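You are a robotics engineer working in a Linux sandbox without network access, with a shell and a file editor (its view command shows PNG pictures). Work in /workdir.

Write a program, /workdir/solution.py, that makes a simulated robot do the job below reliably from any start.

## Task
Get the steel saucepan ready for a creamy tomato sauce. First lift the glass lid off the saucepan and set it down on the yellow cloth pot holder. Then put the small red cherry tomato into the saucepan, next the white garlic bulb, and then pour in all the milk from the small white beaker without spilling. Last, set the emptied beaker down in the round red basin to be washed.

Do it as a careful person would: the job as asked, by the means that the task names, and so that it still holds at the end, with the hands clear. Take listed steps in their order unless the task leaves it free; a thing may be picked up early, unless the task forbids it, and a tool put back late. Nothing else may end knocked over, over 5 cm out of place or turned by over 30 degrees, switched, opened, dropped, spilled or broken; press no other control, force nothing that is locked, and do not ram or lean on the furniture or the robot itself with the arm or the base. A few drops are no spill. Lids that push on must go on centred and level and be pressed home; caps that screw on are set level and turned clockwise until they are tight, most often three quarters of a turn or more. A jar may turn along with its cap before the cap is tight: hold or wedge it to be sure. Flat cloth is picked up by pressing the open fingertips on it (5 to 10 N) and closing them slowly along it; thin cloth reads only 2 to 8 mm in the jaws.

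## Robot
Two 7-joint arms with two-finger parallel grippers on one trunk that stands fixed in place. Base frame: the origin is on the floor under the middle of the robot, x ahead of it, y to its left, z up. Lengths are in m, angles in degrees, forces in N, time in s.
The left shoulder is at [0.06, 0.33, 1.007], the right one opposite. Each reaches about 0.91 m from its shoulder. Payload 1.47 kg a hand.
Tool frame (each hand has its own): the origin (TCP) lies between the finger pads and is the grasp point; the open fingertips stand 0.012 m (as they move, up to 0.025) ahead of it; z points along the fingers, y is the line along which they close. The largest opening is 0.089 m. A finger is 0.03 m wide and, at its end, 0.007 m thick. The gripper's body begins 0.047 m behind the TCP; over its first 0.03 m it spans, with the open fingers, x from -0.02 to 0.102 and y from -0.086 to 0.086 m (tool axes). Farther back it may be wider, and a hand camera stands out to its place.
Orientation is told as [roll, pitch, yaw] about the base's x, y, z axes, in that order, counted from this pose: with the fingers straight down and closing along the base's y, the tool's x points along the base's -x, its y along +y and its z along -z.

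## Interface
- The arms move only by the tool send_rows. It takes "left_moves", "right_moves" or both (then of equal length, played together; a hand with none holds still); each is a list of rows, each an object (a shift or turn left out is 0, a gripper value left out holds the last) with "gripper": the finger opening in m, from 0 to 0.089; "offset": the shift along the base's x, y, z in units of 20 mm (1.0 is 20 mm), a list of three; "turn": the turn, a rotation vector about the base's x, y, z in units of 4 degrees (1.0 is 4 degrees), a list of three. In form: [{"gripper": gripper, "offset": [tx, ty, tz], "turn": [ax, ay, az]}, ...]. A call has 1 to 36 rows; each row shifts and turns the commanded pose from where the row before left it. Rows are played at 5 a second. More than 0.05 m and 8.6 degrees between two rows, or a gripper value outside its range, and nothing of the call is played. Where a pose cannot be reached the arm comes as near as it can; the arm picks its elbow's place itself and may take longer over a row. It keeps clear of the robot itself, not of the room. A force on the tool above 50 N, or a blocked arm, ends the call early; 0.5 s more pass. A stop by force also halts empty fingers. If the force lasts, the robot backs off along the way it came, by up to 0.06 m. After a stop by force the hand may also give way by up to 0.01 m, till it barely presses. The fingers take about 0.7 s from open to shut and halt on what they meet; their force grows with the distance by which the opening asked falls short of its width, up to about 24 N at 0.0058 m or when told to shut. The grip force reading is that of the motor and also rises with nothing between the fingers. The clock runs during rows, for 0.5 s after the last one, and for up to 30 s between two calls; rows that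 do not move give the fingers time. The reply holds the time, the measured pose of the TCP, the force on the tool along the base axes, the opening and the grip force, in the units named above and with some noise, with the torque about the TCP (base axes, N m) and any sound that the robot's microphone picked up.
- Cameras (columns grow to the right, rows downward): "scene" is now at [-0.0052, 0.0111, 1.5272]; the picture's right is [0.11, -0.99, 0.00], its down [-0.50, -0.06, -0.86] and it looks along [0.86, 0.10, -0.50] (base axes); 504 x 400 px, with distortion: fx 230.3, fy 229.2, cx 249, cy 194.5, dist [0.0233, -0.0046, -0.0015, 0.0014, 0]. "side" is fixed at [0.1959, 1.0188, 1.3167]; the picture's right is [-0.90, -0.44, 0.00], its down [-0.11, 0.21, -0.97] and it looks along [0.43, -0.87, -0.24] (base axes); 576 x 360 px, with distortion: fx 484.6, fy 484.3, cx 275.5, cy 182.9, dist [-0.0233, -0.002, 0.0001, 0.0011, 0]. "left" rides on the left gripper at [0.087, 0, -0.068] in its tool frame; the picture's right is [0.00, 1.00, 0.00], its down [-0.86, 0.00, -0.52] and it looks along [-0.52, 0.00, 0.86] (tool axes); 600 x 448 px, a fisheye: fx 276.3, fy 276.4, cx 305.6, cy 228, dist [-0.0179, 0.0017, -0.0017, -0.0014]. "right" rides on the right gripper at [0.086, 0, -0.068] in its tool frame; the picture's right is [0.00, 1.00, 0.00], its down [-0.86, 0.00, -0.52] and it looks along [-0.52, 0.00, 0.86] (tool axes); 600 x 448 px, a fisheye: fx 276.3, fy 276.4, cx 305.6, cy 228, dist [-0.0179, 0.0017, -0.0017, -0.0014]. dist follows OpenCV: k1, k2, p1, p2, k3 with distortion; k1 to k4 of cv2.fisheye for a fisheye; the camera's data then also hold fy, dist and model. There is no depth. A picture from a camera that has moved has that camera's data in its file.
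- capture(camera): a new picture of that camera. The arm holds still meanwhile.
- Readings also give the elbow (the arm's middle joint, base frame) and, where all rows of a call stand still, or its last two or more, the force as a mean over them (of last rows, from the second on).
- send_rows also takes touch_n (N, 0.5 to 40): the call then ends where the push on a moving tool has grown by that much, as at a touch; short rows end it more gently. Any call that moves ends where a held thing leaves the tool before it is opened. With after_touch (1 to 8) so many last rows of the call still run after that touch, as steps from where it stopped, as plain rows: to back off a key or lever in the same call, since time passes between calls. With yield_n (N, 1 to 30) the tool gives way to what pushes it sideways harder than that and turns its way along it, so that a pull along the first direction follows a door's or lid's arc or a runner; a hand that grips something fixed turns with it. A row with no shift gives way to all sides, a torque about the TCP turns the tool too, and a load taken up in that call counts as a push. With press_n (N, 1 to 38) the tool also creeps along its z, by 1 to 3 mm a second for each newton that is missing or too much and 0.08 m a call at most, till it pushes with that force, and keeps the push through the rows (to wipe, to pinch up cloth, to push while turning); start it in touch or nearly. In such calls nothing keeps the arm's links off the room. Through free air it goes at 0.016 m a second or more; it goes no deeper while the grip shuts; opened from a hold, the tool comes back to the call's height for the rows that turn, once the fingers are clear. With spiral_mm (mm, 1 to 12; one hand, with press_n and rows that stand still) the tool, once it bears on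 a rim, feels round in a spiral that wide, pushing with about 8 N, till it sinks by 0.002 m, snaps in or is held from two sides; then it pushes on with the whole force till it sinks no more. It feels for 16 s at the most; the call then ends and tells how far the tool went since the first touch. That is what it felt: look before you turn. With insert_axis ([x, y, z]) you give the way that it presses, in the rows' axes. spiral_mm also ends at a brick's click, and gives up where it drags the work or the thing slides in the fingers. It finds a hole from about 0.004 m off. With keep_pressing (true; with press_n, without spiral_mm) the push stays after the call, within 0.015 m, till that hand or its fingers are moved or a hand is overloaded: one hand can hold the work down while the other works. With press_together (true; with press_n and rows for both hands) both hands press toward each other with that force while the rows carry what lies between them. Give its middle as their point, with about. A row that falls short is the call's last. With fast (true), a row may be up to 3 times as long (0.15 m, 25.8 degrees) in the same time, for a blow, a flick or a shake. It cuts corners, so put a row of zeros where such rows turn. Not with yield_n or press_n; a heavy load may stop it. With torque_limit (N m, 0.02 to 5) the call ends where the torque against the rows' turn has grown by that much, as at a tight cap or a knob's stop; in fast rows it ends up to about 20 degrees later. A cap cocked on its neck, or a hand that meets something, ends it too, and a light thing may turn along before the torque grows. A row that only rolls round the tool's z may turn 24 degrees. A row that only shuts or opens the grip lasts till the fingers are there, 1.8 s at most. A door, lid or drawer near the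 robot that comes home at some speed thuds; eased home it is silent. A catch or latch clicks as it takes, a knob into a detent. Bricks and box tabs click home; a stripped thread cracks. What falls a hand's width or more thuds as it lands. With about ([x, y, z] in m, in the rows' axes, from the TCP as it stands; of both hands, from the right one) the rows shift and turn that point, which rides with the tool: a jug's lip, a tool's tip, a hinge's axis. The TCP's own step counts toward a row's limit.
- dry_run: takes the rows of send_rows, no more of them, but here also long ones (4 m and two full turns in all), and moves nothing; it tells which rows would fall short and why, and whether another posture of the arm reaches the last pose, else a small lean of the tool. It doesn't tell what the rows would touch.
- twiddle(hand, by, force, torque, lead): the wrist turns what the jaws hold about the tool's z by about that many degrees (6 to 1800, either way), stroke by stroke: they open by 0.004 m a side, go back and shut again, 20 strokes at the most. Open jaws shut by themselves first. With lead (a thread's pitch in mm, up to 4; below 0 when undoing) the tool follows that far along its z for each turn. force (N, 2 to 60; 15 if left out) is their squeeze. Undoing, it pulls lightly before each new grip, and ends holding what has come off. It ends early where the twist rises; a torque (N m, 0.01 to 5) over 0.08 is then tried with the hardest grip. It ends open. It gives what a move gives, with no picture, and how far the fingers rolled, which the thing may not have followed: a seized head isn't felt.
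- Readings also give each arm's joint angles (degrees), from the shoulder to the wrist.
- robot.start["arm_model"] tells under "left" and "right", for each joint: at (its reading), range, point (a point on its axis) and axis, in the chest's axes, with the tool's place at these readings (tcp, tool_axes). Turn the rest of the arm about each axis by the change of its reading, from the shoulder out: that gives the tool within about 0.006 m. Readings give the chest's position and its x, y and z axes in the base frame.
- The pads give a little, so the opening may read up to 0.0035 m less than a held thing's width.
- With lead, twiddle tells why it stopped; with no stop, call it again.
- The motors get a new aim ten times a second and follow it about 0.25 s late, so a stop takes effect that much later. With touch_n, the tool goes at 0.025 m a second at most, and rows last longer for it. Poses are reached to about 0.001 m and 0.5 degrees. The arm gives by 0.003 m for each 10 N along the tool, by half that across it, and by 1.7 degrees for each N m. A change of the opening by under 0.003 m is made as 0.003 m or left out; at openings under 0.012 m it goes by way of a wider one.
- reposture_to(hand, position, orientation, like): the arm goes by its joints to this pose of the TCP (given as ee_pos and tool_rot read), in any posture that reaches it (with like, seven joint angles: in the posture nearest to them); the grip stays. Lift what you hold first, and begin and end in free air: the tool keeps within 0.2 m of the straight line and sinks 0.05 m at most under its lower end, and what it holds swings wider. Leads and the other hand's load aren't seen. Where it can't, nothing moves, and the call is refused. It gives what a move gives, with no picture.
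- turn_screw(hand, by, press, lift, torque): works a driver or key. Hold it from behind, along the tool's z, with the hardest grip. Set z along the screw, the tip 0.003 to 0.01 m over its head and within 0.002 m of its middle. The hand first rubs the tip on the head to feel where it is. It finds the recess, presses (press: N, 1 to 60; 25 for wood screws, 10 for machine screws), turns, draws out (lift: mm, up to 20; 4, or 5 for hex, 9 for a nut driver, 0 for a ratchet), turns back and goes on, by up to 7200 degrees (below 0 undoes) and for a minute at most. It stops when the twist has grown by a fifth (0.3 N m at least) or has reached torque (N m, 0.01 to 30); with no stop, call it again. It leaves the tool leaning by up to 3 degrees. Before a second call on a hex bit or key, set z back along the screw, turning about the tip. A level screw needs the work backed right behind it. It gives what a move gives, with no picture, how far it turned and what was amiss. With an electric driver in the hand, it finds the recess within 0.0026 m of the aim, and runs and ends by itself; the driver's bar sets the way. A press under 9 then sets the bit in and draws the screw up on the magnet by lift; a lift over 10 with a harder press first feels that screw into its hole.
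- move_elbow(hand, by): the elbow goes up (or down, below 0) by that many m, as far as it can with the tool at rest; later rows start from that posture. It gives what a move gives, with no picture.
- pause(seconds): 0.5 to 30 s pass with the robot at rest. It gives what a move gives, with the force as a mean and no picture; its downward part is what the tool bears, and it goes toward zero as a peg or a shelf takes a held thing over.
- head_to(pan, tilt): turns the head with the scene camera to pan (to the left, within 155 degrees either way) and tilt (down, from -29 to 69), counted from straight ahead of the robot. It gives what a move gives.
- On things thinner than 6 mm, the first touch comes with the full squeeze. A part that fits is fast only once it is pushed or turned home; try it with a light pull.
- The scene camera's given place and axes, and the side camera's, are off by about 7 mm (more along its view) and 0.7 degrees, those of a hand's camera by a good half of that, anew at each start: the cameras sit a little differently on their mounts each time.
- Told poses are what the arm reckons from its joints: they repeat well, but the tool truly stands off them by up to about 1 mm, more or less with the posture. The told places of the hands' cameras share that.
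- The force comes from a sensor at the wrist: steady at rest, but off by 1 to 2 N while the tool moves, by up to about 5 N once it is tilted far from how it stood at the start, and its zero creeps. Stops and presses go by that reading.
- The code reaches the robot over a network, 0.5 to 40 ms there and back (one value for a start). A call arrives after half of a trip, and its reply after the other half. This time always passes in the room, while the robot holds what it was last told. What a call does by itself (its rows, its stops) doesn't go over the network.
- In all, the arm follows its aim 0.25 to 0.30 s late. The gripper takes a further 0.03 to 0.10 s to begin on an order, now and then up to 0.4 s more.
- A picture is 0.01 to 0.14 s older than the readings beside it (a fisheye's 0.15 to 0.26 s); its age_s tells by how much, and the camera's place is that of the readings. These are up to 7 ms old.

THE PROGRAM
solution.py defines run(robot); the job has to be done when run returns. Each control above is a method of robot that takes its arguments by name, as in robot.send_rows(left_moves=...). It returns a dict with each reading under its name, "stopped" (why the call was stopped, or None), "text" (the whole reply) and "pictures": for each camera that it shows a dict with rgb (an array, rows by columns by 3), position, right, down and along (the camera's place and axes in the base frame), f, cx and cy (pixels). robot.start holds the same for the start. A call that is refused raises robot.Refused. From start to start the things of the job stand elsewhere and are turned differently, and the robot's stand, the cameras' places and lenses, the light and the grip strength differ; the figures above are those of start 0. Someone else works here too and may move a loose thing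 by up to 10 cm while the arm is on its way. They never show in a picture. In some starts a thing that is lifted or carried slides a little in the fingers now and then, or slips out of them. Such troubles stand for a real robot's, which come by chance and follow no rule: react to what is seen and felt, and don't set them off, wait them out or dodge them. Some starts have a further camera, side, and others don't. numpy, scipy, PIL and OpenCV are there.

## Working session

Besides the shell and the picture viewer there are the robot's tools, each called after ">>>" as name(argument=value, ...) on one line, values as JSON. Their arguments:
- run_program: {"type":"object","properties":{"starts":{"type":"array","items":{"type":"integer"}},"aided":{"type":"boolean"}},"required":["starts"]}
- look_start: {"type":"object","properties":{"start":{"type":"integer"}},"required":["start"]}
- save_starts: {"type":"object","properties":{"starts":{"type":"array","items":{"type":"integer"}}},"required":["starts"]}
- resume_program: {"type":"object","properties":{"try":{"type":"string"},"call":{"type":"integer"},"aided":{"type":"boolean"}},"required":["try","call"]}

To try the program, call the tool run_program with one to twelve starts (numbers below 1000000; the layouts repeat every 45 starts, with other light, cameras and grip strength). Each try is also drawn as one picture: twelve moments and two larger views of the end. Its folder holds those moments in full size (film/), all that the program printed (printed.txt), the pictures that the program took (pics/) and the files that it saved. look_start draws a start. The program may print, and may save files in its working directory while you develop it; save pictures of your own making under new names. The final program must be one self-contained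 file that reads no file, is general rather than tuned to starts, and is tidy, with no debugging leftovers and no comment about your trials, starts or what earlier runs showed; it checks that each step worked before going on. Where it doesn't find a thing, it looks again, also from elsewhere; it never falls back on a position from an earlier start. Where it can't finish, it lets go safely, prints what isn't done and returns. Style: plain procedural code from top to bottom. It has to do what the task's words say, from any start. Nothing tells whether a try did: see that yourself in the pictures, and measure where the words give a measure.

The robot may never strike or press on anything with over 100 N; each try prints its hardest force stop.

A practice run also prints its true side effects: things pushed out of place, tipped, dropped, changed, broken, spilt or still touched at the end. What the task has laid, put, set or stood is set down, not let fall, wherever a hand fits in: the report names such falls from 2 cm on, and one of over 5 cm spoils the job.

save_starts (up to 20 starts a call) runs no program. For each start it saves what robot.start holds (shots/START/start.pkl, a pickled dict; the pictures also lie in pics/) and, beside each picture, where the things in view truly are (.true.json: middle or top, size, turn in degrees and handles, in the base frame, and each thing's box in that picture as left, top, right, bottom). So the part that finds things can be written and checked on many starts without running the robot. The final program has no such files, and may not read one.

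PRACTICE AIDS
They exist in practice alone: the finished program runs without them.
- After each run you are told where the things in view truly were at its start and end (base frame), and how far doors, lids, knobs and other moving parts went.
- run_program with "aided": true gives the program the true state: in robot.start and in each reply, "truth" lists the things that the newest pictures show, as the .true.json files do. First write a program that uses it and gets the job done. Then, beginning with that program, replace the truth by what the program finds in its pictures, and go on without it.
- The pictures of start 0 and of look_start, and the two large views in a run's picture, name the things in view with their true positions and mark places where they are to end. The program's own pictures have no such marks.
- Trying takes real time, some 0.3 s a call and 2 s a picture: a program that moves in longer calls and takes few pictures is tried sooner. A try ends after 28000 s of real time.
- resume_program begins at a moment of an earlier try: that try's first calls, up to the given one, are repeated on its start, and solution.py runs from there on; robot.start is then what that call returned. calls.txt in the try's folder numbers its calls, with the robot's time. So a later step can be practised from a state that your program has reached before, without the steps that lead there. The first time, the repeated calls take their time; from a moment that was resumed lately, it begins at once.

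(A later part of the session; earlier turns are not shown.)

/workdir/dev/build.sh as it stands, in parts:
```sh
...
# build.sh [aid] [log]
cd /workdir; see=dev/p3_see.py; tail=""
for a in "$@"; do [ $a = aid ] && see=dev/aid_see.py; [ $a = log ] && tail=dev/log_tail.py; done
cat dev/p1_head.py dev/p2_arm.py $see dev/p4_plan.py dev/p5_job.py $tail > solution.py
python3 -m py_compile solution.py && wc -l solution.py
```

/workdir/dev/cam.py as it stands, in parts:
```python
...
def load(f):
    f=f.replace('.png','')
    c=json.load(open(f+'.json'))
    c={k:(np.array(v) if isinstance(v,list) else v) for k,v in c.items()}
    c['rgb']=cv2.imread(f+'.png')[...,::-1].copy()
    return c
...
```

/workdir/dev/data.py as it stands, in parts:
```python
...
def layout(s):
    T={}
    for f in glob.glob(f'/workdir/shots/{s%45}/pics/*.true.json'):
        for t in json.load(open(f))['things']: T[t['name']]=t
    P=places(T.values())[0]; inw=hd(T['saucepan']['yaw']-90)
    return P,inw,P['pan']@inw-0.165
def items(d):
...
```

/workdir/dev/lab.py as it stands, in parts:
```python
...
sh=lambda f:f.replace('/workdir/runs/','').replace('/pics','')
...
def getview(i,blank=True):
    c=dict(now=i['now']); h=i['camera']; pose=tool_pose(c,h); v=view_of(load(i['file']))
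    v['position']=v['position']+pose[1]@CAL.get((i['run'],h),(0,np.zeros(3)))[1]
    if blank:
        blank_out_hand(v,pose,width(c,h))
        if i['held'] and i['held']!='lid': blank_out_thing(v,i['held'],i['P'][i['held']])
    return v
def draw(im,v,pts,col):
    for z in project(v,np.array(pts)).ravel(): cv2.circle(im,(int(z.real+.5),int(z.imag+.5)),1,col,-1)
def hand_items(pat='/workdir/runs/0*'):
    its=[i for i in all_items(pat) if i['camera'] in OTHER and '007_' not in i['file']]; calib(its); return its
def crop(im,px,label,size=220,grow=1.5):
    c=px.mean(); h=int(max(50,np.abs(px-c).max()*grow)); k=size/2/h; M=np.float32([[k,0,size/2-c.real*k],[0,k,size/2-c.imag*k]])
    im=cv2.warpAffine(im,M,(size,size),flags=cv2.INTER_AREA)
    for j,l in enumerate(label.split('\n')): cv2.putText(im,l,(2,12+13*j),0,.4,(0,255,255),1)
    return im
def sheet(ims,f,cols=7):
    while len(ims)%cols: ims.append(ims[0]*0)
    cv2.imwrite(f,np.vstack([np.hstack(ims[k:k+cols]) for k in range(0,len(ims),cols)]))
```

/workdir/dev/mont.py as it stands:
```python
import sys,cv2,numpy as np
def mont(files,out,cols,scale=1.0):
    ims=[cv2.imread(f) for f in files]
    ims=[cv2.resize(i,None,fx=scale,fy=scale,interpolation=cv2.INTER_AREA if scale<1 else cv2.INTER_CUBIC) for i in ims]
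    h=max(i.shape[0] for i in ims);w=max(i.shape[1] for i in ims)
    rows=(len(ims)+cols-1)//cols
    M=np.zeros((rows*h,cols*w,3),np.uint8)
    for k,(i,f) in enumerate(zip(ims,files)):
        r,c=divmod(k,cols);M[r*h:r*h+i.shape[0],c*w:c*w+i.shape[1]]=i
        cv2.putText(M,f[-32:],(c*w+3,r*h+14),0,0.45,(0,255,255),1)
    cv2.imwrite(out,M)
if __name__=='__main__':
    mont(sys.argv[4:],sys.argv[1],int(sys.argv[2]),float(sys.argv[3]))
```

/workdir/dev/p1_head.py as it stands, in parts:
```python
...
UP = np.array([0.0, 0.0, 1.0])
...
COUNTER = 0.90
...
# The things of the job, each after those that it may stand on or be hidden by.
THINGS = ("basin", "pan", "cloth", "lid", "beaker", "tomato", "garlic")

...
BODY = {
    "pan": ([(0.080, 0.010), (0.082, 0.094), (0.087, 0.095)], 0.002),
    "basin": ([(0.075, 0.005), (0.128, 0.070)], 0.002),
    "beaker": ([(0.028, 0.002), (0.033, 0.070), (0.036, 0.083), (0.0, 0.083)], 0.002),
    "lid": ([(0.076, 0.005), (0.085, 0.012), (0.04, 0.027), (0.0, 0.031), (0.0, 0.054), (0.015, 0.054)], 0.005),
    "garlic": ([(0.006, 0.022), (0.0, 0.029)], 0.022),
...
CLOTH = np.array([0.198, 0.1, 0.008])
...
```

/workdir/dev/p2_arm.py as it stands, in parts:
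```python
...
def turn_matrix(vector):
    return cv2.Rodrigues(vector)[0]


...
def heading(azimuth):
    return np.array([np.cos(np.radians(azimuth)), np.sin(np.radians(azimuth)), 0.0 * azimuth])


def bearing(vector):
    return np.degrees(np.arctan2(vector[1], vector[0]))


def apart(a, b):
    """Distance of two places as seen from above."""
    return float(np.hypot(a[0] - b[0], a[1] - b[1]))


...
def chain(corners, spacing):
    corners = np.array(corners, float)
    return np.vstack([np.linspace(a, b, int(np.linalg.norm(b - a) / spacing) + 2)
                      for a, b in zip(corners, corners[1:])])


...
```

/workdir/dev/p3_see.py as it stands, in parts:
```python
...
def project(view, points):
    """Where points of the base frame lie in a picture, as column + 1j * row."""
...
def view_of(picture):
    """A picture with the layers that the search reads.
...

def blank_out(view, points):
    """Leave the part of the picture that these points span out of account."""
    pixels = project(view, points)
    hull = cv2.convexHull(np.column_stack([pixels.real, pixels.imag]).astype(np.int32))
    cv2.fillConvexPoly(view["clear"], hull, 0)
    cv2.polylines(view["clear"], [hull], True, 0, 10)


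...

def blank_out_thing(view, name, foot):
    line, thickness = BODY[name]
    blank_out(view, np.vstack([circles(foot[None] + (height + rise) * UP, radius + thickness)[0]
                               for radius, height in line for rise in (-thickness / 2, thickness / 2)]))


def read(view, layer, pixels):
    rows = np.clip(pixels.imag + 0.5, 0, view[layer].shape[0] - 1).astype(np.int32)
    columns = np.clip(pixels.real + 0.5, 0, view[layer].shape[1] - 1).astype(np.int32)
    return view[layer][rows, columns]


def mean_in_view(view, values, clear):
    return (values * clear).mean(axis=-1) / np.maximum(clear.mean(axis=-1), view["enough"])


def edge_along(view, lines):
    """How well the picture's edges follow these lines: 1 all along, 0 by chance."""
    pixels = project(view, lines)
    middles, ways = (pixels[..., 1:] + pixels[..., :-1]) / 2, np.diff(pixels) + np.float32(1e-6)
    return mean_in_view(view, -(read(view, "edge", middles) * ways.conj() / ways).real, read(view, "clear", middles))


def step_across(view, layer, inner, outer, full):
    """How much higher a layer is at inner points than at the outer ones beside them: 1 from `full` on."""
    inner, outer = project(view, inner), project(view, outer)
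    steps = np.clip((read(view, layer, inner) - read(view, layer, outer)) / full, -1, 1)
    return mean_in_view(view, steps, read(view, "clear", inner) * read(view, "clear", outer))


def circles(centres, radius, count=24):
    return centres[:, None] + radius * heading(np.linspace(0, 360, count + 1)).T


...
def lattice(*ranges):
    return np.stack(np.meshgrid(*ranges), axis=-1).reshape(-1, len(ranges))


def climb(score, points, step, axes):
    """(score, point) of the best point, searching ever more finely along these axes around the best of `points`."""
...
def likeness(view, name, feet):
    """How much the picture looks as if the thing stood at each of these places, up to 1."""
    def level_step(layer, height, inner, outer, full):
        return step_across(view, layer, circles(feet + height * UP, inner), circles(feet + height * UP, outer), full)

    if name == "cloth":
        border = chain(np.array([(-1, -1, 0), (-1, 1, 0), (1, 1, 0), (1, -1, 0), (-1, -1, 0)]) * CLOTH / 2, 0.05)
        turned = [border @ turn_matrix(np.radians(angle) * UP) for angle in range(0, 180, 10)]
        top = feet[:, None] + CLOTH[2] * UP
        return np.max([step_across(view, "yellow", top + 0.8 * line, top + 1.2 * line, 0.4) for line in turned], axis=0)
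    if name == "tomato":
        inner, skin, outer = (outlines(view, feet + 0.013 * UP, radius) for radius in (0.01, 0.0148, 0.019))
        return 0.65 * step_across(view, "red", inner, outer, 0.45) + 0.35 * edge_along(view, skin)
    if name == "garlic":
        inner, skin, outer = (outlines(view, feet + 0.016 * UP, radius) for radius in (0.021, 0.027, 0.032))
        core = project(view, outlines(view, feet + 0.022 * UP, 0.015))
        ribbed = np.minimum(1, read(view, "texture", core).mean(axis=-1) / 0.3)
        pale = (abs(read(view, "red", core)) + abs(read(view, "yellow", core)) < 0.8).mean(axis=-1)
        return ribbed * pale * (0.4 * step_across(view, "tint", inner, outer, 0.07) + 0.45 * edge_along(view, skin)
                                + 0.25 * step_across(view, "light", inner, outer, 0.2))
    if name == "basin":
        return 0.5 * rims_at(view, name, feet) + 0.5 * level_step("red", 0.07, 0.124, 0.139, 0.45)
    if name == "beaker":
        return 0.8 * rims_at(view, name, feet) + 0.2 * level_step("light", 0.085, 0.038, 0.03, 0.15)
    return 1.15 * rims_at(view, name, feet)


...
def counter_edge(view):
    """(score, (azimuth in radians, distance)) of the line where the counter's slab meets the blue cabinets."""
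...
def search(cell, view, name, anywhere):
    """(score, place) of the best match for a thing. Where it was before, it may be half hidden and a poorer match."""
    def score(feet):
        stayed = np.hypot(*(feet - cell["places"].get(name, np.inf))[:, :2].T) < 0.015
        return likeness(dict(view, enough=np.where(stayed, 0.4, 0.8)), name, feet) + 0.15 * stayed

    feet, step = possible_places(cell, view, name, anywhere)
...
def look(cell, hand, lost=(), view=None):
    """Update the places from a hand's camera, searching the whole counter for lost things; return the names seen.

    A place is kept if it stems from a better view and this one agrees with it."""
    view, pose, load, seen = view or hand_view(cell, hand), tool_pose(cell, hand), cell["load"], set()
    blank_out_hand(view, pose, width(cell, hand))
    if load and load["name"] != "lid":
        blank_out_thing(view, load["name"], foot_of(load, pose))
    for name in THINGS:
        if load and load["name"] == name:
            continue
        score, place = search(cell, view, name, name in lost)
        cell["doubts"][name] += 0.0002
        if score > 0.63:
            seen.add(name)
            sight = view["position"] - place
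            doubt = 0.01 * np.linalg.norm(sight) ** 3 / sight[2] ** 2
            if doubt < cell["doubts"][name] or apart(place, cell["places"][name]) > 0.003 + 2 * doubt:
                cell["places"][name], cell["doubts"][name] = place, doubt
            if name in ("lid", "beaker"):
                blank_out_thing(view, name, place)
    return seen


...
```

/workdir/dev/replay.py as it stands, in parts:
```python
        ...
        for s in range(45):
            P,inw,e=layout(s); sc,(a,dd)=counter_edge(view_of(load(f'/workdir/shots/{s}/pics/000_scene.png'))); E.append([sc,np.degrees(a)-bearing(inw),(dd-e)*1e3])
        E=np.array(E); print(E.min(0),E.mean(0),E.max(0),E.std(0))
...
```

View /tmp/a.png

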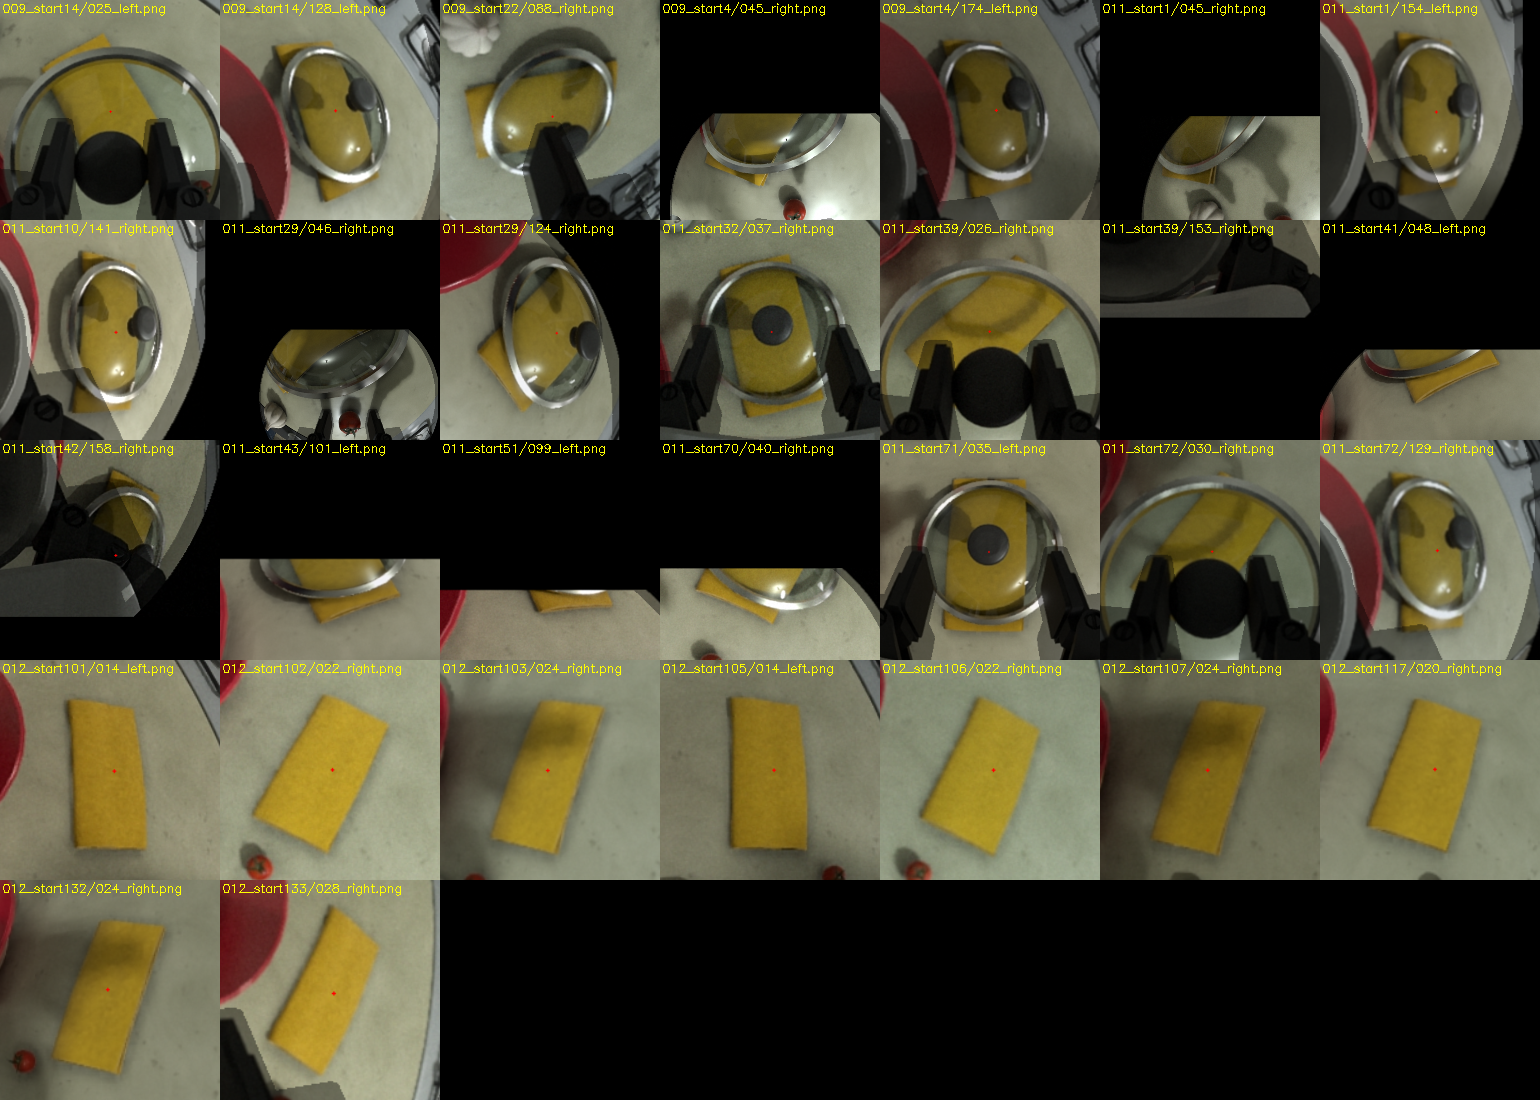

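```bash
cd /workdir; cat > /tmp/t.py <<'EOF'
exec(open('/workdir/dev/lab.py').read())
its=hand_items(); ims=[]
for i in its:
    if 'cloth' not in i['listed']: continue
    v=load(i['file']); d=i['P']['cloth']-v['position']
    if np.hypot(*d[:2])<1.1*-d[2]: ims.append(i)
def mk(margins,da,sp):
    def f(view,feet):
        unit=chain(np.array([(-1, -1, 0), (-1, 1, 0), (1, 1, 0), (1, -1, 0), (-1, -1, 0)]), sp)
        inner,outer=(np.vstack([unit*(CLOTH/2+s*m) for m in margins]) for s in (-1,1))
        top = feet[:, None] + CLOTH[2] * UP
        turns=[turn_matrix(np.radians(a)*UP) for a in range(0,180,da)]
        return np.max([step_across(view,'yellow',top+inner@t,top+outer@t,.4) for t in turns],axis=0)
    return f
V={'a':mk((.004,.012),6,.5),'b':mk((.003,.008,.015),6,.7),'c':mk((.005,),5,.4)}
res={k:[] for k in V}; tt=dict.fromkeys(V,0)
for i in ims[::2]:
    v=getview(i); p=i['P']['cloth']*(1,1,0)+UP*.9; vis=read(v,'clear',project(v,circles(p[None],.07))).mean()
    on=apart(i['P']['lid'],p)<.05 and i['held']!='lid'
    for k,f in V.items():
        t=time.time(); feet=p+(.005,.004,0)+lattice(*[np.arange(-.06,.061,.012)]*2,[0])
        s,q=climb(lambda ft:f(dict(v,enough=.4),ft),feet,.012,np.eye(3)[:2]); tt[k]+=time.time()-t
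        res[k].append((s,apart(p,q)*1e3,vis,on,i['held']=='lid'))
for k in V:
    a=np.array(res[k]); print(k,tt[k]/len(a))
    for lab,m in [('bare',(a[:,3]==0)&(a[:,4]==0)&(a[:,2]>.7)),('through',a[:,4]==1),('under',(a[:,3]==1)&(a[:,2]>.5)),('part',(a[:,2]<=.5)&(a[:,4]==0))]:
        print('  ',lab,m.sum(),'score',np.round(np.percentile(a[m,0],[0,10,50,100]),2),'err',np.round(np.percentile(a[m,1],[50,90,100]),1))
EOF
python3 /tmp/t.py
```

```text
a 0.4220820562339123
   bare 22 score [0.94 0.95 0.99 1.  ] err [ 7.9 10.  13. ]
   through 8 score [0.69 0.7  0.77 0.92] err [20.3 29.5 37.2]
   under 23 score [0.58 0.59 0.75 0.97] err [27.  35.5 56.7]
   part 28 score [0.1  0.2  0.81 1.  ] err [11.2 89.8 94.8]
b 0.41905669224115066
   bare 22 score [0.92 0.94 0.96 1.  ] err [ 6.8 10.2 11.8]
   through 8 score [0.73 0.74 0.78 0.88] err [19.7 31.2 34. ]
   under 23 score [0.61 0.65 0.76 0.97] err [36.7 62.7 73.1]
   part 28 score [0.15 0.23 0.8  1.  ] err [38.3 78.9 98.1]
c 0.3500992309899978
   bare 22 score [1. 1. 1. 1.] err [ 5.7  9.6 10.9]
   through 8 score [0.68 0.68 0.77 0.96] err [20.3 37.3 46.3]
   under 23 score [0.59 0.63 0.79 0.98] err [ 8.  38.2 60.3]
   part 28 score [0.09 0.19 0.92 1.  ] err [12.5 82.8 90.6]
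```

```bash
cd /workdir; cat > /tmp/t.py <<'EOF'
exec(open('/workdir/dev/lab.py').read())
its=hand_items(); ims=[]
for i in its:
    if 'cloth' not in i['listed']: continue
    v=load(i['file']); d=i['P']['cloth']-v['position']
    if np.hypot(*d[:2])<1.1*-d[2]: ims.append(i)
unit=chain(np.array([(-1, -1, 0), (-1, 1, 0), (1, 1, 0), (1, -1, 0), (-1, -1, 0)]), .4)
inner,outer=(unit*(CLOTH/2+s*.005) for s in (-1,1))
turns=[turn_matrix(np.radians(a)*UP) for a in range(0,180,5)]
def f(view,feet):
    top = feet[:, None] + CLOTH[2] * UP
    return np.array([step_across(view,'yellow',top+inner@t,top+outer@t,.4) for t in turns])
out=[]
for i in ims:
    if i['held']!='lid' and '012_start10' not in i['file']: continue
    v=getview(i); p=i['P']['cloth']*(1,1,0)+UP*.9
    feet=p+(.005,.004,0)+lattice(*[np.arange(-.06,.061,.012)]*2,[0]); w=dict(v,enough=.4)
    s,q=climb(lambda ft:f(w,ft).max(0),feet,.012,np.eye(3)[:2]); t=turns[f(w,q[None]).argmax()]
    y=np.clip(v['yellow']*120+40,0,255).astype(np.uint8); im=(cv2.cvtColor(y,cv2.COLOR_GRAY2BGR)*(.6+.4*v['clear'][...,None])).astype(np.uint8)
    draw(im,v,q+UP*.008+inner@t,(0,0,255)); draw(im,v,q+UP*.008+outer@t,(0,255,0)); draw(im,v,[p],(255,0,0))
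    out.append(crop(im,project(v,circles(p[None],.09)),sh(i['file'])+'\n%.2f %.0f'%(s,apart(p,q)*1e3),300))
sheet(out[:10]+out[-5:],'/tmp/a.png',5)
EOF
python3 /tmp/t.py
```

```text
(no output)
```

View /tmp/a.png

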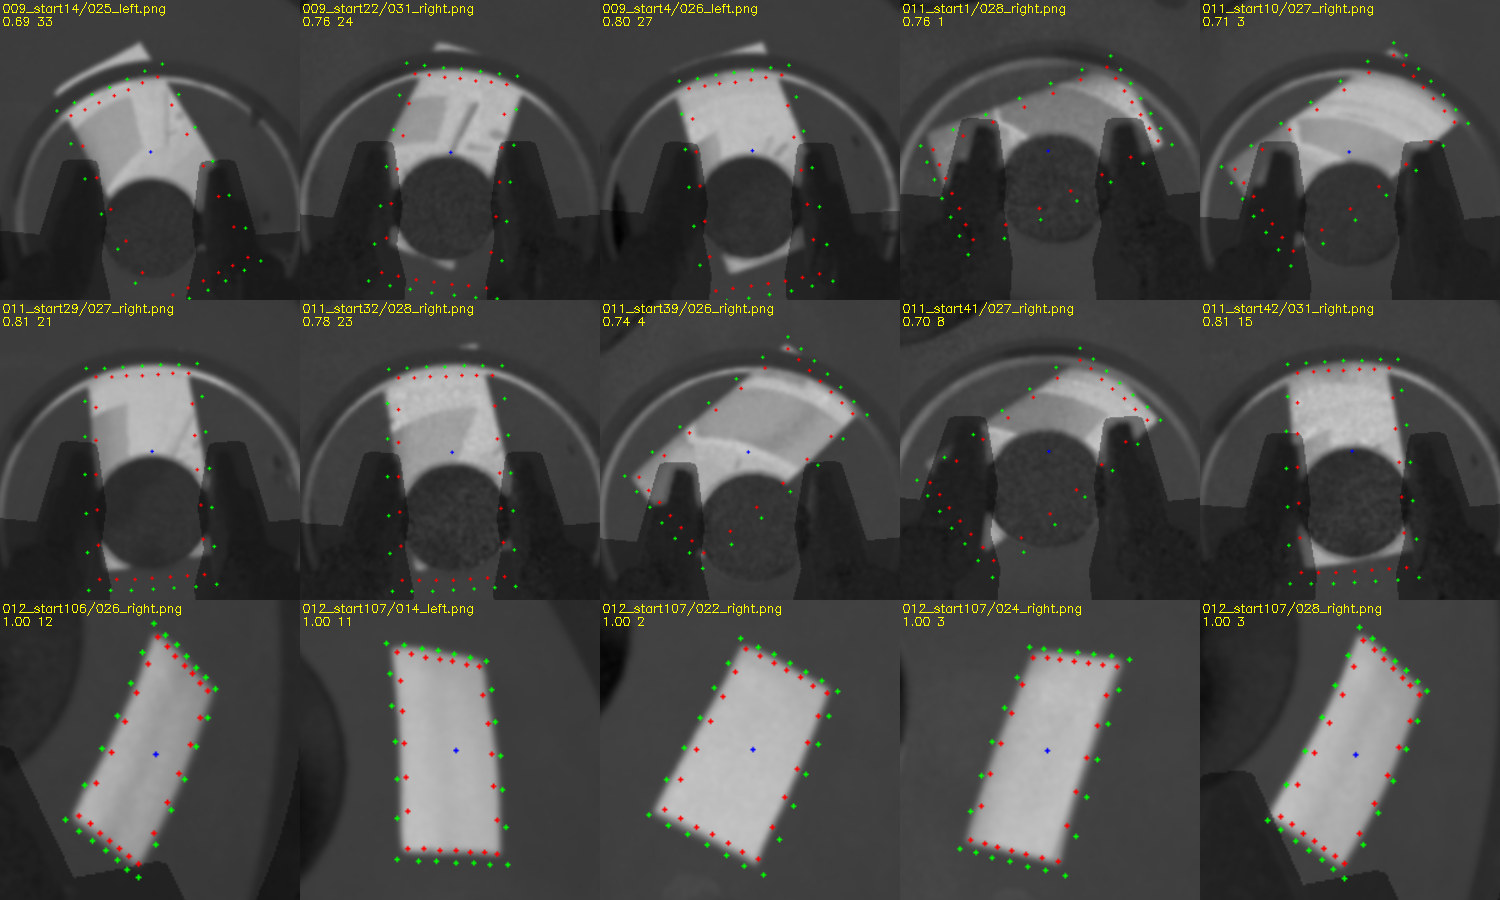

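```bash
cd /workdir; python3 - <<'EOF'
import re
p='dev/p3_see.py'; s=open(p).read()
s=s.replace('''def blank_out_thing(view, name, foot):
    line, thickness = BODY[name]
    blank_out(view, np.vstack([circles(foot[None] + (height + rise) * UP, radius + thickness)[0]
                               for radius, height in line for rise in (-thickness / 2, thickness / 2)]))
''','''def blank_out_thing(view, name, foot):
    """Blank out a thing; of the glass lid only the rim and the knob."""
    def rings(line):
        return np.array([circles(foot[None] + height * UP, radius)[0] for radius, height in line])

    line, thickness = BODY[name]
    if name == "lid":
        rim = rings([(0.074, 0.0), (0.078, 0.014), (0.09, 0.011)])
        for first in range(24):
            blank_out(view, rim[:, first:first + 2].reshape(-1, 3), 3)
        line = line[-1:]
    corners = [(radius + thickness, height + rise * thickness) for radius, height in line for rise in (-0.5, 0.5)]
    blank_out(view, rings(corners).reshape(-1, 3))
''')
s=s.replace('''def blank_out(view, points):''','''def blank_out(view, points, margin=10):''').replace("[hull], True, 0, 10)","[hull], True, 0, margin)")
s=s.replace('''        border = chain(np.array([(-1, -1, 0), (-1, 1, 0), (1, 1, 0), (1, -1, 0), (-1, -1, 0)]) * CLOTH / 2, 0.05)
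        turned = [border @ turn_matrix(np.radians(angle) * UP) for angle in range(0, 180, 10)]
        top = feet[:, None] + CLOTH[2] * UP
        return np.max([step_across(view, "yellow", top + 0.8 * line, top + 1.2 * line, 0.4) for line in turned], axis=0)
''','''        square = chain([(-1, -1, 0), (-1, 1, 0), (1, 1, 0), (1, -1, 0), (-1, -1, 0)], 0.5)
        inner, outer, top = square * (CLOTH / 2 - 0.005), square * (CLOTH / 2 + 0.005), feet[:, None] + CLOTH[2] * UP
        turns = [turn_matrix(np.radians(angle) * UP) for angle in range(0, 180, 5)]
        return np.max([step_across(view, "yellow", top + inner @ turn, top + outer @ turn, 0.5) for turn in turns], axis=0)
''')
s=s.replace('''        stayed = np.hypot(*(feet - cell["places"].get(name, np.inf))[:, :2].T) < 0.015
        return likeness(dict(view, enough=np.where(stayed, 0.4, 0.8)), name, feet) + 0.15 * stayed
''','''        moved = np.hypot(*(feet - cell["places"].get(name, np.inf))[:, :2].T)
        enough, credit = np.where(moved < 0.015, 0.4, 0.8), np.where(moved < 0.015, 0.17 - 3 * moved, 0.0)
        return likeness(dict(view, enough=enough), name, feet) + credit
''')
s=s.replace('''    if load and load["name"] != "lid":
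''','''    if load:
''')
open(p,'w').write(s)
p='dev/p1_head.py'; s=open(p).read()
s=s.replace('("basin", "pan", "cloth", "lid", "beaker", "tomato", "garlic")','("basin", "pan", "lid", "cloth", "beaker", "tomato", "garlic")')
open(p,'w').write(s)
EOF
cat > /tmp/t.py <<'EOF'
exec(open('/workdir/dev/lab.py').read())
its=hand_items(); ims=[]
for i in its:
    if 'cloth' not in i['listed']: continue
    v=load(i['file']); d=i['P']['cloth']-v['position']
    if np.hypot(*d[:2])<1.1*-d[2]: ims.append(i)
out=[]; res=[]
for i in ims:
    on=apart(i['P']['lid'],i['P']['cloth'])<.05 and i['held']!='lid'
    if i['held']!='lid' and not (on and i['now'][i['camera']+'_width']<.07 and not i['held'] and apart(i['now'][i['camera']+'_ee_pos'],i['P']['lid'])<.07): continue
    v=getview(i); p=i['P']['cloth']*(1,1,0)+UP*.9; blank_out_thing(v,'lid',i['P']['lid'])
    cell=dict(inward=i['inward'],edge=i['edge'],places={'cloth':p+(.002,.003,0)})
    s,q=search(cell,v,'cloth',False)
    cell['places']['cloth']=p+(.04,.05,0); s2,q2=search(cell,v,'cloth',False)
    print(sh(i['file']),i['held'],'stay %.2f %.0f   moved %.2f %.0f'%(s,apart(p,q)*1e3,s2,apart(p,q2)*1e3))
    y=np.clip(v['yellow']*120+40,0,255).astype(np.uint8); im=(cv2.cvtColor(y,cv2.COLOR_GRAY2BGR)*(.4+.6*v['clear'][...,None])).astype(np.uint8)
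    out.append(crop(im,project(v,circles(p[None],.09)),sh(i['file'])+'\n%.2f %.0f'%(s,apart(p,q)*1e3),220))
sheet(out[:14],'/tmp/a.png',7)
EOF
python3 /tmp/t.py
```

```text
009_start14/025_left.png lid stay 1.17 3   moved 0.54 8
009_start14/034_left.png None stay 1.16 4   moved 0.77 5
009_start22/031_right.png lid stay 0.65 5   moved 0.44 63
009_start22/040_right.png None stay 1.16 5   moved 0.71 5
009_start4/026_left.png lid stay 0.80 3   moved 0.68 64
009_start4/035_left.png None stay 1.17 4   moved 0.73 4
011_start1/028_right.png lid stay 0.76 5   moved 0.52 52
011_start1/037_right.png None stay 0.91 8   moved 0.47 63
011_start10/027_right.png lid stay 0.65 5   moved 0.40 52
011_start10/036_right.png None stay 1.17 4   moved 0.68 6
011_start29/027_right.png lid stay 0.63 11   moved 0.67 71
011_start29/036_right.png None stay 1.16 3   moved 0.79 5
011_start32/028_right.png lid stay 0.56 5   moved 0.76 63
011_start32/037_right.png None stay 1.15 3   moved 0.72 64
011_start39/026_right.png lid stay 1.10 6   moved 0.49 62
011_start39/035_right.png None stay 1.15 5   moved 0.72 7
011_start41/027_right.png lid stay 0.54 12   moved 0.44 76
011_start41/036_right.png None stay 1.14 4   moved 0.56 5
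011_start42/031_right.png lid stay 0.55 15   moved 0.59 63
011_start42/040_right.png None stay 1.17 4   moved 0.83 7
011_start43/028_right.png lid stay 0.69 3   moved 0.67 73
011_start43/037_right.png None stay 1.17 4   moved 0.84 7
011_start51/027_right.png lid stay 0.79 4   moved 0.60 63
011_start51/036_right.png None stay 1.17 4   moved 0.78 6
011_start70/026_right.png lid stay 0.71 5   moved 0.59 64
011_start70/035_right.png None stay 1.14 5   moved 0.66 5
011_start71/026_left.png lid stay 0.47 8   moved 0.32 60
011_start71/035_left.png None stay 1.16 4   moved 0.87 5
011_start72/030_right.png lid stay 0.84 7   moved 0.47 65
011_start72/039_right.png None stay 1.16 7   moved 0.67 6
```

View /tmp/a.png

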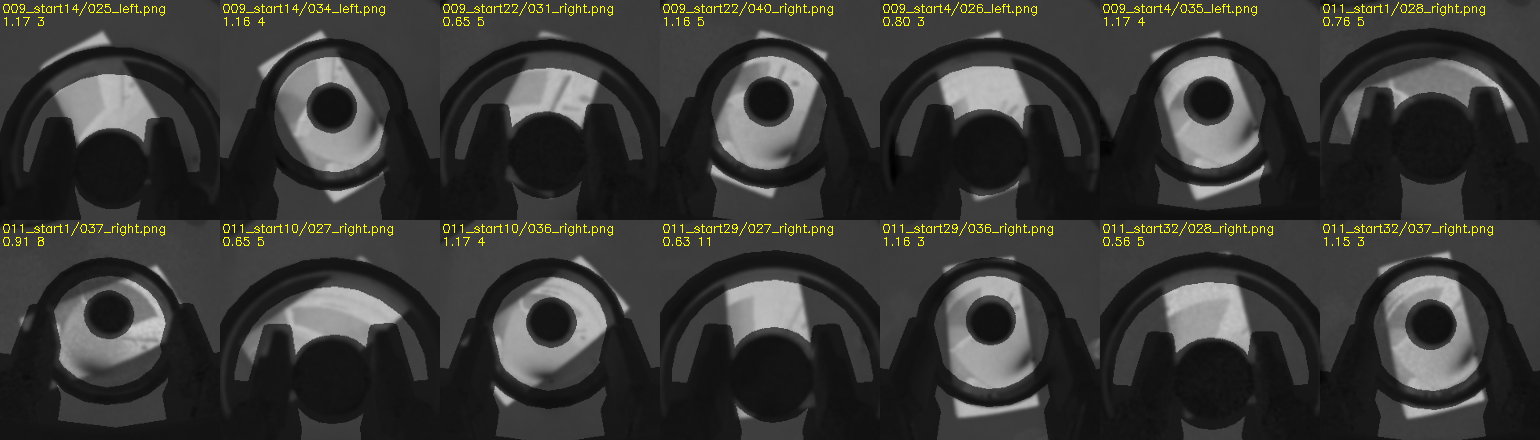

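```bash
cd /workdir; python3 - <<'EOF'
import re
p='dev/p3_see.py'; s=open(p).read()
a=s.index('        square = chain([(-1'); b=s.index('    if name == "tomato":\n        inner')
s=s[:a]+'''        square = chain([(-1, -1, 0), (-1, 1, 0), (1, 1, 0), (1, -1, 0), (-1, -1, 0)], 0.7)
        inner, outer = (np.vstack([square * (CLOTH / 2 + margin) for margin in margins])
                        for margins in ((-0.003, -0.012, -0.03), (0.004, 0.014)))
        turns = [turn_matrix(np.radians(angle) * UP) for angle in range(0, 180, 6)]
        top = feet[:, None] + CLOTH[2] * UP
        return np.max([yellow_share(view, top + inner @ turn) - 2 * yellow_share(view, top + outer @ turn)
                       for turn in turns], axis=0)
'''+s[b:]
s=s.replace('''def circles(centres''','''def yellow_share(view, points):
    pixels = project(view, points)
    yellowness = (read(view, "yellow", pixels) - np.median(view["yellow"][::8, ::8]) - 0.25) / 0.3
    return mean_in_view(dict(view, enough=view["enough"] / 2), np.clip(yellowness, 0, 1), read(view, "clear", pixels))


def circles(centres''')
open(p,'w').write(s)
EOF
python3 /tmp/t.py
python3 - <<'EOF'
exec(open('/workdir/dev/lab.py').read())
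D={}
for s in range(45):
    P,inw,e=layout(s)
    for n,p in P.items(): D.setdefault(n,[]).append((p@inw-e,p@np.cross(UP,inw)))
for n,a in D.items(): a=np.array(a); print(n,a.min(0).round(3),a.max(0).round(3))
EOF
```

```text
009_start14/025_left.png lid stay 1.16 3   moved 0.83 3
009_start14/034_left.png None stay 1.09 4   moved 0.94 4
009_start22/031_right.png lid stay 1.10 5   moved 0.78 44
009_start22/040_right.png None stay 1.02 4   moved 0.93 115
009_start4/026_left.png lid stay 1.17 4   moved 0.99 63
009_start4/035_left.png None stay 1.10 3   moved 0.94 3
011_start1/028_right.png lid stay 1.14 4   moved 0.95 4
011_start1/037_right.png None stay 1.01 3   moved 0.80 36
011_start10/027_right.png lid stay 1.13 8   moved 0.91 5
011_start10/036_right.png None stay 1.04 3   moved 0.91 28
011_start29/027_right.png lid stay 1.15 7   moved 0.91 61
011_start29/036_right.png None stay 1.03 3   moved 0.87 4
011_start32/028_right.png lid stay 1.15 5   moved 0.93 56
011_start32/037_right.png None stay 1.07 2   moved 0.89 1
011_start39/026_right.png lid stay 1.14 8   moved 0.93 3
011_start39/035_right.png None stay 1.00 2   moved 0.90 30
011_start41/027_right.png lid stay 1.17 4   moved 0.86 52
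011_start41/036_right.png None stay 1.00 5   moved 0.96 30
011_start42/031_right.png lid stay 1.16 5   moved 0.92 64
011_start42/040_right.png None stay 1.06 3   moved 0.94 112
011_start43/028_right.png lid stay 1.17 4   moved 0.95 54
011_start43/037_right.png None stay 1.00 5   moved 0.94 107
011_start51/027_right.png lid stay 1.17 4   moved 1.04 66
011_start51/036_right.png None stay 1.10 4   moved 0.94 108
011_start70/026_right.png lid stay 1.15 6   moved 0.89 8
011_start70/035_right.png None stay 1.03 4   moved 0.91 31
011_start71/026_left.png lid stay 1.15 6   moved 0.82 31
011_start71/035_left.png None stay 1.08 3   moved 0.92 2
011_start72/030_right.png lid stay 1.17 3   moved 0.84 16
011_start72/039_right.png None stay 1.06 7   moved 0.93 7
lid [0.164 0.17 ] [0.166 0.32 ]
cloth [ 0.203 -0.355] [ 0.204 -0.205]
tomato [ 0.015 -0.411] [0.128 0.049]
pan [0.165 0.17 ] [0.165 0.32 ]
garlic [ 0.021 -0.297] [0.166 0.059]
beaker [ 0.023 -0.081] [0.09  0.222]
basin [ 0.245 -0.119] [0.366 0.028]
```

```bash
cd /workdir; python3 - <<'EOF'
import re
p='dev/p3_see.py'; s=open(p).read()
a=s.index('        square = chain([(-1'); b=s.index('    if name == "tomato":\n        inner')
s=s[:a]+'''        face = lattice(np.linspace(-0.48, 0.48, 14), np.linspace(-0.46, 0.46, 7), [1]) * CLOTH
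        yellow = np.clip((view["yellow"] - np.median(view["yellow"]) - 0.4) / 0.2, -1, 1) * view["clear"]
        turned = [face @ turn_matrix(np.radians(angle) * UP) for angle in range(0, 180, 6)]
        return 2.5 * np.max([read(yellow, project(view, feet[:, None] + spots)).mean(axis=1) for spots in turned], axis=0)
'''+s[b:]
a=s.index('def yellow_share'); b=s.index('def circles(')
s=s[:a]+s[b:]
s=s.replace('''def read(view, layer, pixels):
    rows = np.clip(pixels.imag + 0.5, 0, view[layer].shape[0] - 1).astype(np.int32)
    columns = np.clip(pixels.real + 0.5, 0, view[layer].shape[1] - 1).astype(np.int32)
    return view[layer][rows, columns]''','''def read(layer, pixels):
    rows = np.clip(pixels.imag + 0.5, 0, layer.shape[0] - 1).astype(np.int32)
    columns = np.clip(pixels.real + 0.5, 0, layer.shape[1] - 1).astype(np.int32)
    return layer[rows, columns]''')
s=re.sub(r'read\(view, ("\w+"|layer), ',r'read(view[\1], ',s)
open(p,'w').write(s)
EOF
python3 /tmp/t.py
```

```text
009_start14/025_left.png lid stay 1.26 3   moved 1.11 3
009_start14/034_left.png None stay 1.49 4   moved 1.35 4
009_start22/031_right.png lid stay 0.94 10   moved 0.75 8
009_start22/040_right.png None stay 1.44 7   moved 1.28 7
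009_start4/026_left.png lid stay 0.98 3   moved 0.80 3
009_start4/035_left.png None stay 1.54 4   moved 1.36 5
011_start1/028_right.png lid stay 0.87 2   moved 0.72 1
011_start1/037_right.png None stay 1.00 6   moved 0.82 5
011_start10/027_right.png lid stay 1.14 6   moved 0.99 5
011_start10/036_right.png None stay 1.36 6   moved 1.20 5
011_start29/027_right.png lid stay 1.05 2   moved 0.88 2
011_start29/036_right.png None stay 1.38 6   moved 1.25 7
011_start32/028_right.png lid stay 1.11 8   moved 0.97 7
011_start32/037_right.png None stay 1.45 3   moved 1.31 3
011_start39/026_right.png lid stay 1.40 4   moved 1.24 4
011_start39/035_right.png None stay 1.25 6   moved 1.11 7
011_start41/027_right.png lid stay 0.84 2   moved 0.67 13
011_start41/036_right.png None stay 1.21 5   moved 1.07 4
011_start42/031_right.png lid stay 0.96 4   moved 0.79 6
011_start42/040_right.png None stay 1.50 7   moved 1.35 7
011_start43/028_right.png lid stay 0.96 4   moved 0.79 3
011_start43/037_right.png None stay 1.46 5   moved 1.30 6
011_start51/027_right.png lid stay 1.01 2   moved 0.85 2
011_start51/036_right.png None stay 1.47 6   moved 1.31 5
011_start70/026_right.png lid stay 1.16 5   moved 1.03 10
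011_start70/035_right.png None stay 1.34 6   moved 1.17 7
011_start71/026_left.png lid stay 1.11 4   moved 0.94 6
011_start71/035_left.png None stay 1.52 5   moved 1.37 4
011_start72/030_right.png lid stay 1.26 6   moved 1.10 6
011_start72/039_right.png None stay 1.49 6   moved 1.34 7
```

```bash
cd /workdir; sed -i 's/return 2.5 \* np.max(\[read(yellow/return 3 * np.max([read(yellow/' dev/p3_see.py
cat > /tmp/t.py <<'EOF'
exec(open('/workdir/dev/lab.py').read())
import builtins
for SL in (0.03,0.015):
    SLAB=SL; E=[]
    for s in range(45):
        P,inw,e=layout(s); sc,(a,dd)=counter_edge(view_of(load(f'/workdir/shots/{s}/pics/000_scene.png'))); E.append([sc,np.degrees(a)-bearing(inw),(dd-e)*1e3])
    E=np.array(E); print(SL,E.min(0).round(2),E.mean(0).round(2),E.max(0).round(2),E.std(0).round(2))
its=hand_items('/workdir/runs/012*')
for i in its:
    v=getview(i); a0=np.radians(bearing(i['inward'])+1.3); e0=i['edge']+.02
    side=v['position']@np.cross(UP,i['inward'])
    def score(lines):
        inward = heading(np.degrees(lines[:, 0])).T[:, None]
        points = lines[:, 1, None, None] * inward + (side+np.linspace(-0.4, 0.4, 60))[:, None] * np.cross(UP, inward)+UP*COUNTER
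        return edge_along(dict(v,enough=.5), points), step_across(dict(v,enough=.5),'navy',points-.012*inward,points+.012*inward,.1)
    s,(a,d)=climb(lambda l:score(l)[0],lattice(a0+np.arange(-.05,.051,.005),e0+np.arange(-.05,.051,.002)),.003,np.eye(2))
    print(sh(i['file']),'camdepth %.2f'%(v['position']@i['inward']-i['edge']),'%.2f az %.1f d %.0f'%(s,np.degrees(a)-bearing(i['inward']),(d-i['edge'])*1e3),score(np.array([[a,d]]))[1].round(2))
EOF
python3 /tmp/t.py; python3 dev/mont.py /tmp/a.png 3 0.8 runs/012_start100/pics/0[12]*_left.png runs/012_start100/pics/0[12]*_right.png
```

```text
0.03 [  0.59  -1.22 -36.25] [  0.9    0.16 -13.2 ] [ 0.99  1.72 12.5 ] [ 0.07  0.64 10.64]
0.015 [  0.58  -0.74 -48.75] [  0.89   0.24 -25.17] [ 0.97  1.5  -1.25] [ 0.07  0.54 10.46]
012_start100/011_left.png camdepth 0.03 0.81 az 0.4 d -4 [-0.08]
012_start100/014_left.png camdepth 0.03 0.84 az 0.7 d -1 [-0.]
012_start100/016_left.png camdepth 0.12 0.78 az -0.1 d -6 [0.16]
012_start100/023_right.png camdepth 0.03 0.75 az -0.3 d -9 [-0.18]
012_start100/026_right.png camdepth 0.03 0.74 az 0.1 d -10 [-0.07]
012_start100/029_right.png camdepth 0.13 0.77 az 0.0 d -9 [0.09]
012_start101/009_left.png camdepth 0.02 0.79 az -0.4 d -7 [-0.02]
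012_start101/012_left.png camdepth 0.02 0.86 az 0.0 d -6 [-0.03]
012_start101/014_left.png camdepth 0.12 0.87 az 0.3 d -5 [0.02]
012_start101/022_right.png camdepth 0.02 0.74 az -0.1 d -5 [-0.16]
012_start101/024_right.png camdepth 0.02 0.74 az -0.2 d -3 [-0.03]
012_start101/028_right.png camdepth 0.12 0.83 az -0.3 d -5 [0.07]
012_start102/009_left.png camdepth 0.02 0.84 az 0.1 d -7 [-0.12]
012_start102/012_left.png camdepth 0.02 0.80 az 0.3 d -5 [-0.13]
012_start102/014_left.png camdepth 0.12 0.88 az 0.4 d -5 [0.21]
012_start102/022_right.png camdepth 0.03 0.64 az 0.4 d -5 [-0.13]
012_start102/024_right.png camdepth 0.03 0.68 az 0.2 d -5 [-0.01]
012_start102/028_right.png camdepth 0.13 0.82 az -0.2 d -2 [0.13]
012_start103/009_left.png camdepth 0.02 0.82 az 0.2 d -6 [-0.1]
012_start103/012_left.png camdepth 0.02 0.83 az 0.3 d -5 [-0.07]
012_start103/014_left.png camdepth 0.13 0.75 az 0.3 d -5 [0.17]
012_start103/022_right.png camdepth 0.03 0.73 az -0.5 d -5 [-0.24]
012_start103/024_right.png camdepth 0.03 0.76 az -0.0 d -5 [-0.05]
012_start103/026_right.png camdepth 0.13 0.68 az 0.3 d -4 [-0.01]
012_start104/013_left.png camdepth 0.03 0.74 az -0.0 d -9 [0.]
012_start104/019_left.png camdepth 0.03 0.90 az 0.1 d -8 [0.16]
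012_start104/023_left.png camdepth 0.12 0.48 az -0.2 d -5 [-0.1]
012_start104/030_right.png camdepth 0.02 0.70 az -0.4 d -4 [0.02]
012_start104/033_right.png camdepth 0.02 0.80 az -0.5 d -1 [0.]
012_start105/009_left.png camdepth 0.02 0.84 az -0.2 d -5 [-0.16]
012_start105/012_left.png camdepth 0.02 0.83 az 0.1 d -3 [-0.09]
012_start105/014_left.png camdepth 0.12 0.88 az 0.0 d -3 [0.29]
012_start105/022_right.png camdepth 0.02 0.64 az -0.4 d -3 [-0.23]
012_start105/024_right.png camdepth 0.02 0.66 az -0.1 d -5 [-0.06]
012_start105/026_right.png camdepth 0.12 0.82 az -0.3 d -3 [0.15]
012_start106/009_left.png camdepth 0.02 0.75 az 0.1 d -1 [0.13]
012_start106/012_left.png camdepth 0.02 0.85 az 0.1 d -3 [0.05]
012_start106/014_left.png camdepth 0.12 0.88 az 0.3 d -3 [0.04]
012_start106/022_right.png camdepth 0.02 0.81 az -0.2 d -7 [-0.07]
012_start106/024_right.png camdepth 0.02 0.82 az 0.4 d -9 [-0.03]
012_start106/026_right.png camdepth 0.12 0.79 az 0.3 d -5 [0.19]
012_start107/009_left.png camdepth 0.02 0.81 az 0.2 d -3 [0.04]
012_start107/012_left.png camdepth 0.02 0.86 az 0.5 d -2 [0.02]
012_start107/014_left.png camdepth 0.12 0.90 az 0.9 d -5 [0.16]
012_start107/022_right.png camdepth 0.02 0.76 az -0.0 d -6 [-0.14]
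012_start107/024_right.png camdepth 0.02 0.74 az 0.0 d -7 [-0.06]
012_start107/028_right.png camdepth 0.12 0.81 az -0.1 d -3 [0.07]
012_start116/012_left.png camdepth 0.02 0.81 az -0.4 d -11 [-0.]
012_start116/018_left.png camdepth 0.02 0.89 az -0.4 d -11 [0.15]
012_start116/022_left.png camdepth 0.12 0.69 az -0.2 d -8 [0.03]
012_start116/029_right.png camdepth 0.02 0.69 az -0.4 d -5 [-0.06]
012_start116/032_right.png camdepth 0.02 0.75 az -0.1 d -7 [-0.01]
012_start117/011_left.png camdepth 0.02 0.86 az -0.2 d -3 [-0.03]
012_start117/013_left.png camdepth 0.02 0.83 az 0.4 d -2 [0.19]
012_start117/020_right.png camdepth 0.02 0.77 az -0.3 d -3 [-0.02]
012_start117/026_right.png camdepth 0.02 0.70 az 0.3 d -7 [0.09]
012_start117/029_right.png camdepth 0.12 0.80 az -0.2 d -5 [0.16]
012_start132/009_left.png camdepth 0.03 0.72 az -0.0 d -7 [0.07]
012_start132/012_left.png camdepth 0.03 0.77 az -0.0 d -8 [0.01]
012_start132/014_left.png camdepth 0.13 0.95 az 0.2 d -8 [0.09]
012_start132/022_right.png camdepth 0.03 0.78 az 0.3 d -5 [-0.19]
012_start132/024_right.png camdepth 0.03 0.77 az 0.3 d -8 [-0.06]
012_start132/028_right.png camdepth 0.12 0.56 az -0.1 d -2 [0.19]
012_start133/009_left.png camdepth 0.02 0.78 az 0.2 d -5 [0.05]
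012_start133/012_left.png camdepth 0.03 0.81 az -0.1 d -5 [0.06]
012_start133/016_left.png camdepth 0.12 0.59 az 0.3 d -3 [-0.09]
012_start133/023_right.png camdepth 0.02 0.67 az -0.1 d -5 [-0.16]
012_start133/026_right.png camdepth 0.02 0.74 az -0.1 d -5 [-0.]
012_start133/028_right.png camdepth 0.12 0.74 az 0.1 d -4 [0.01]
```

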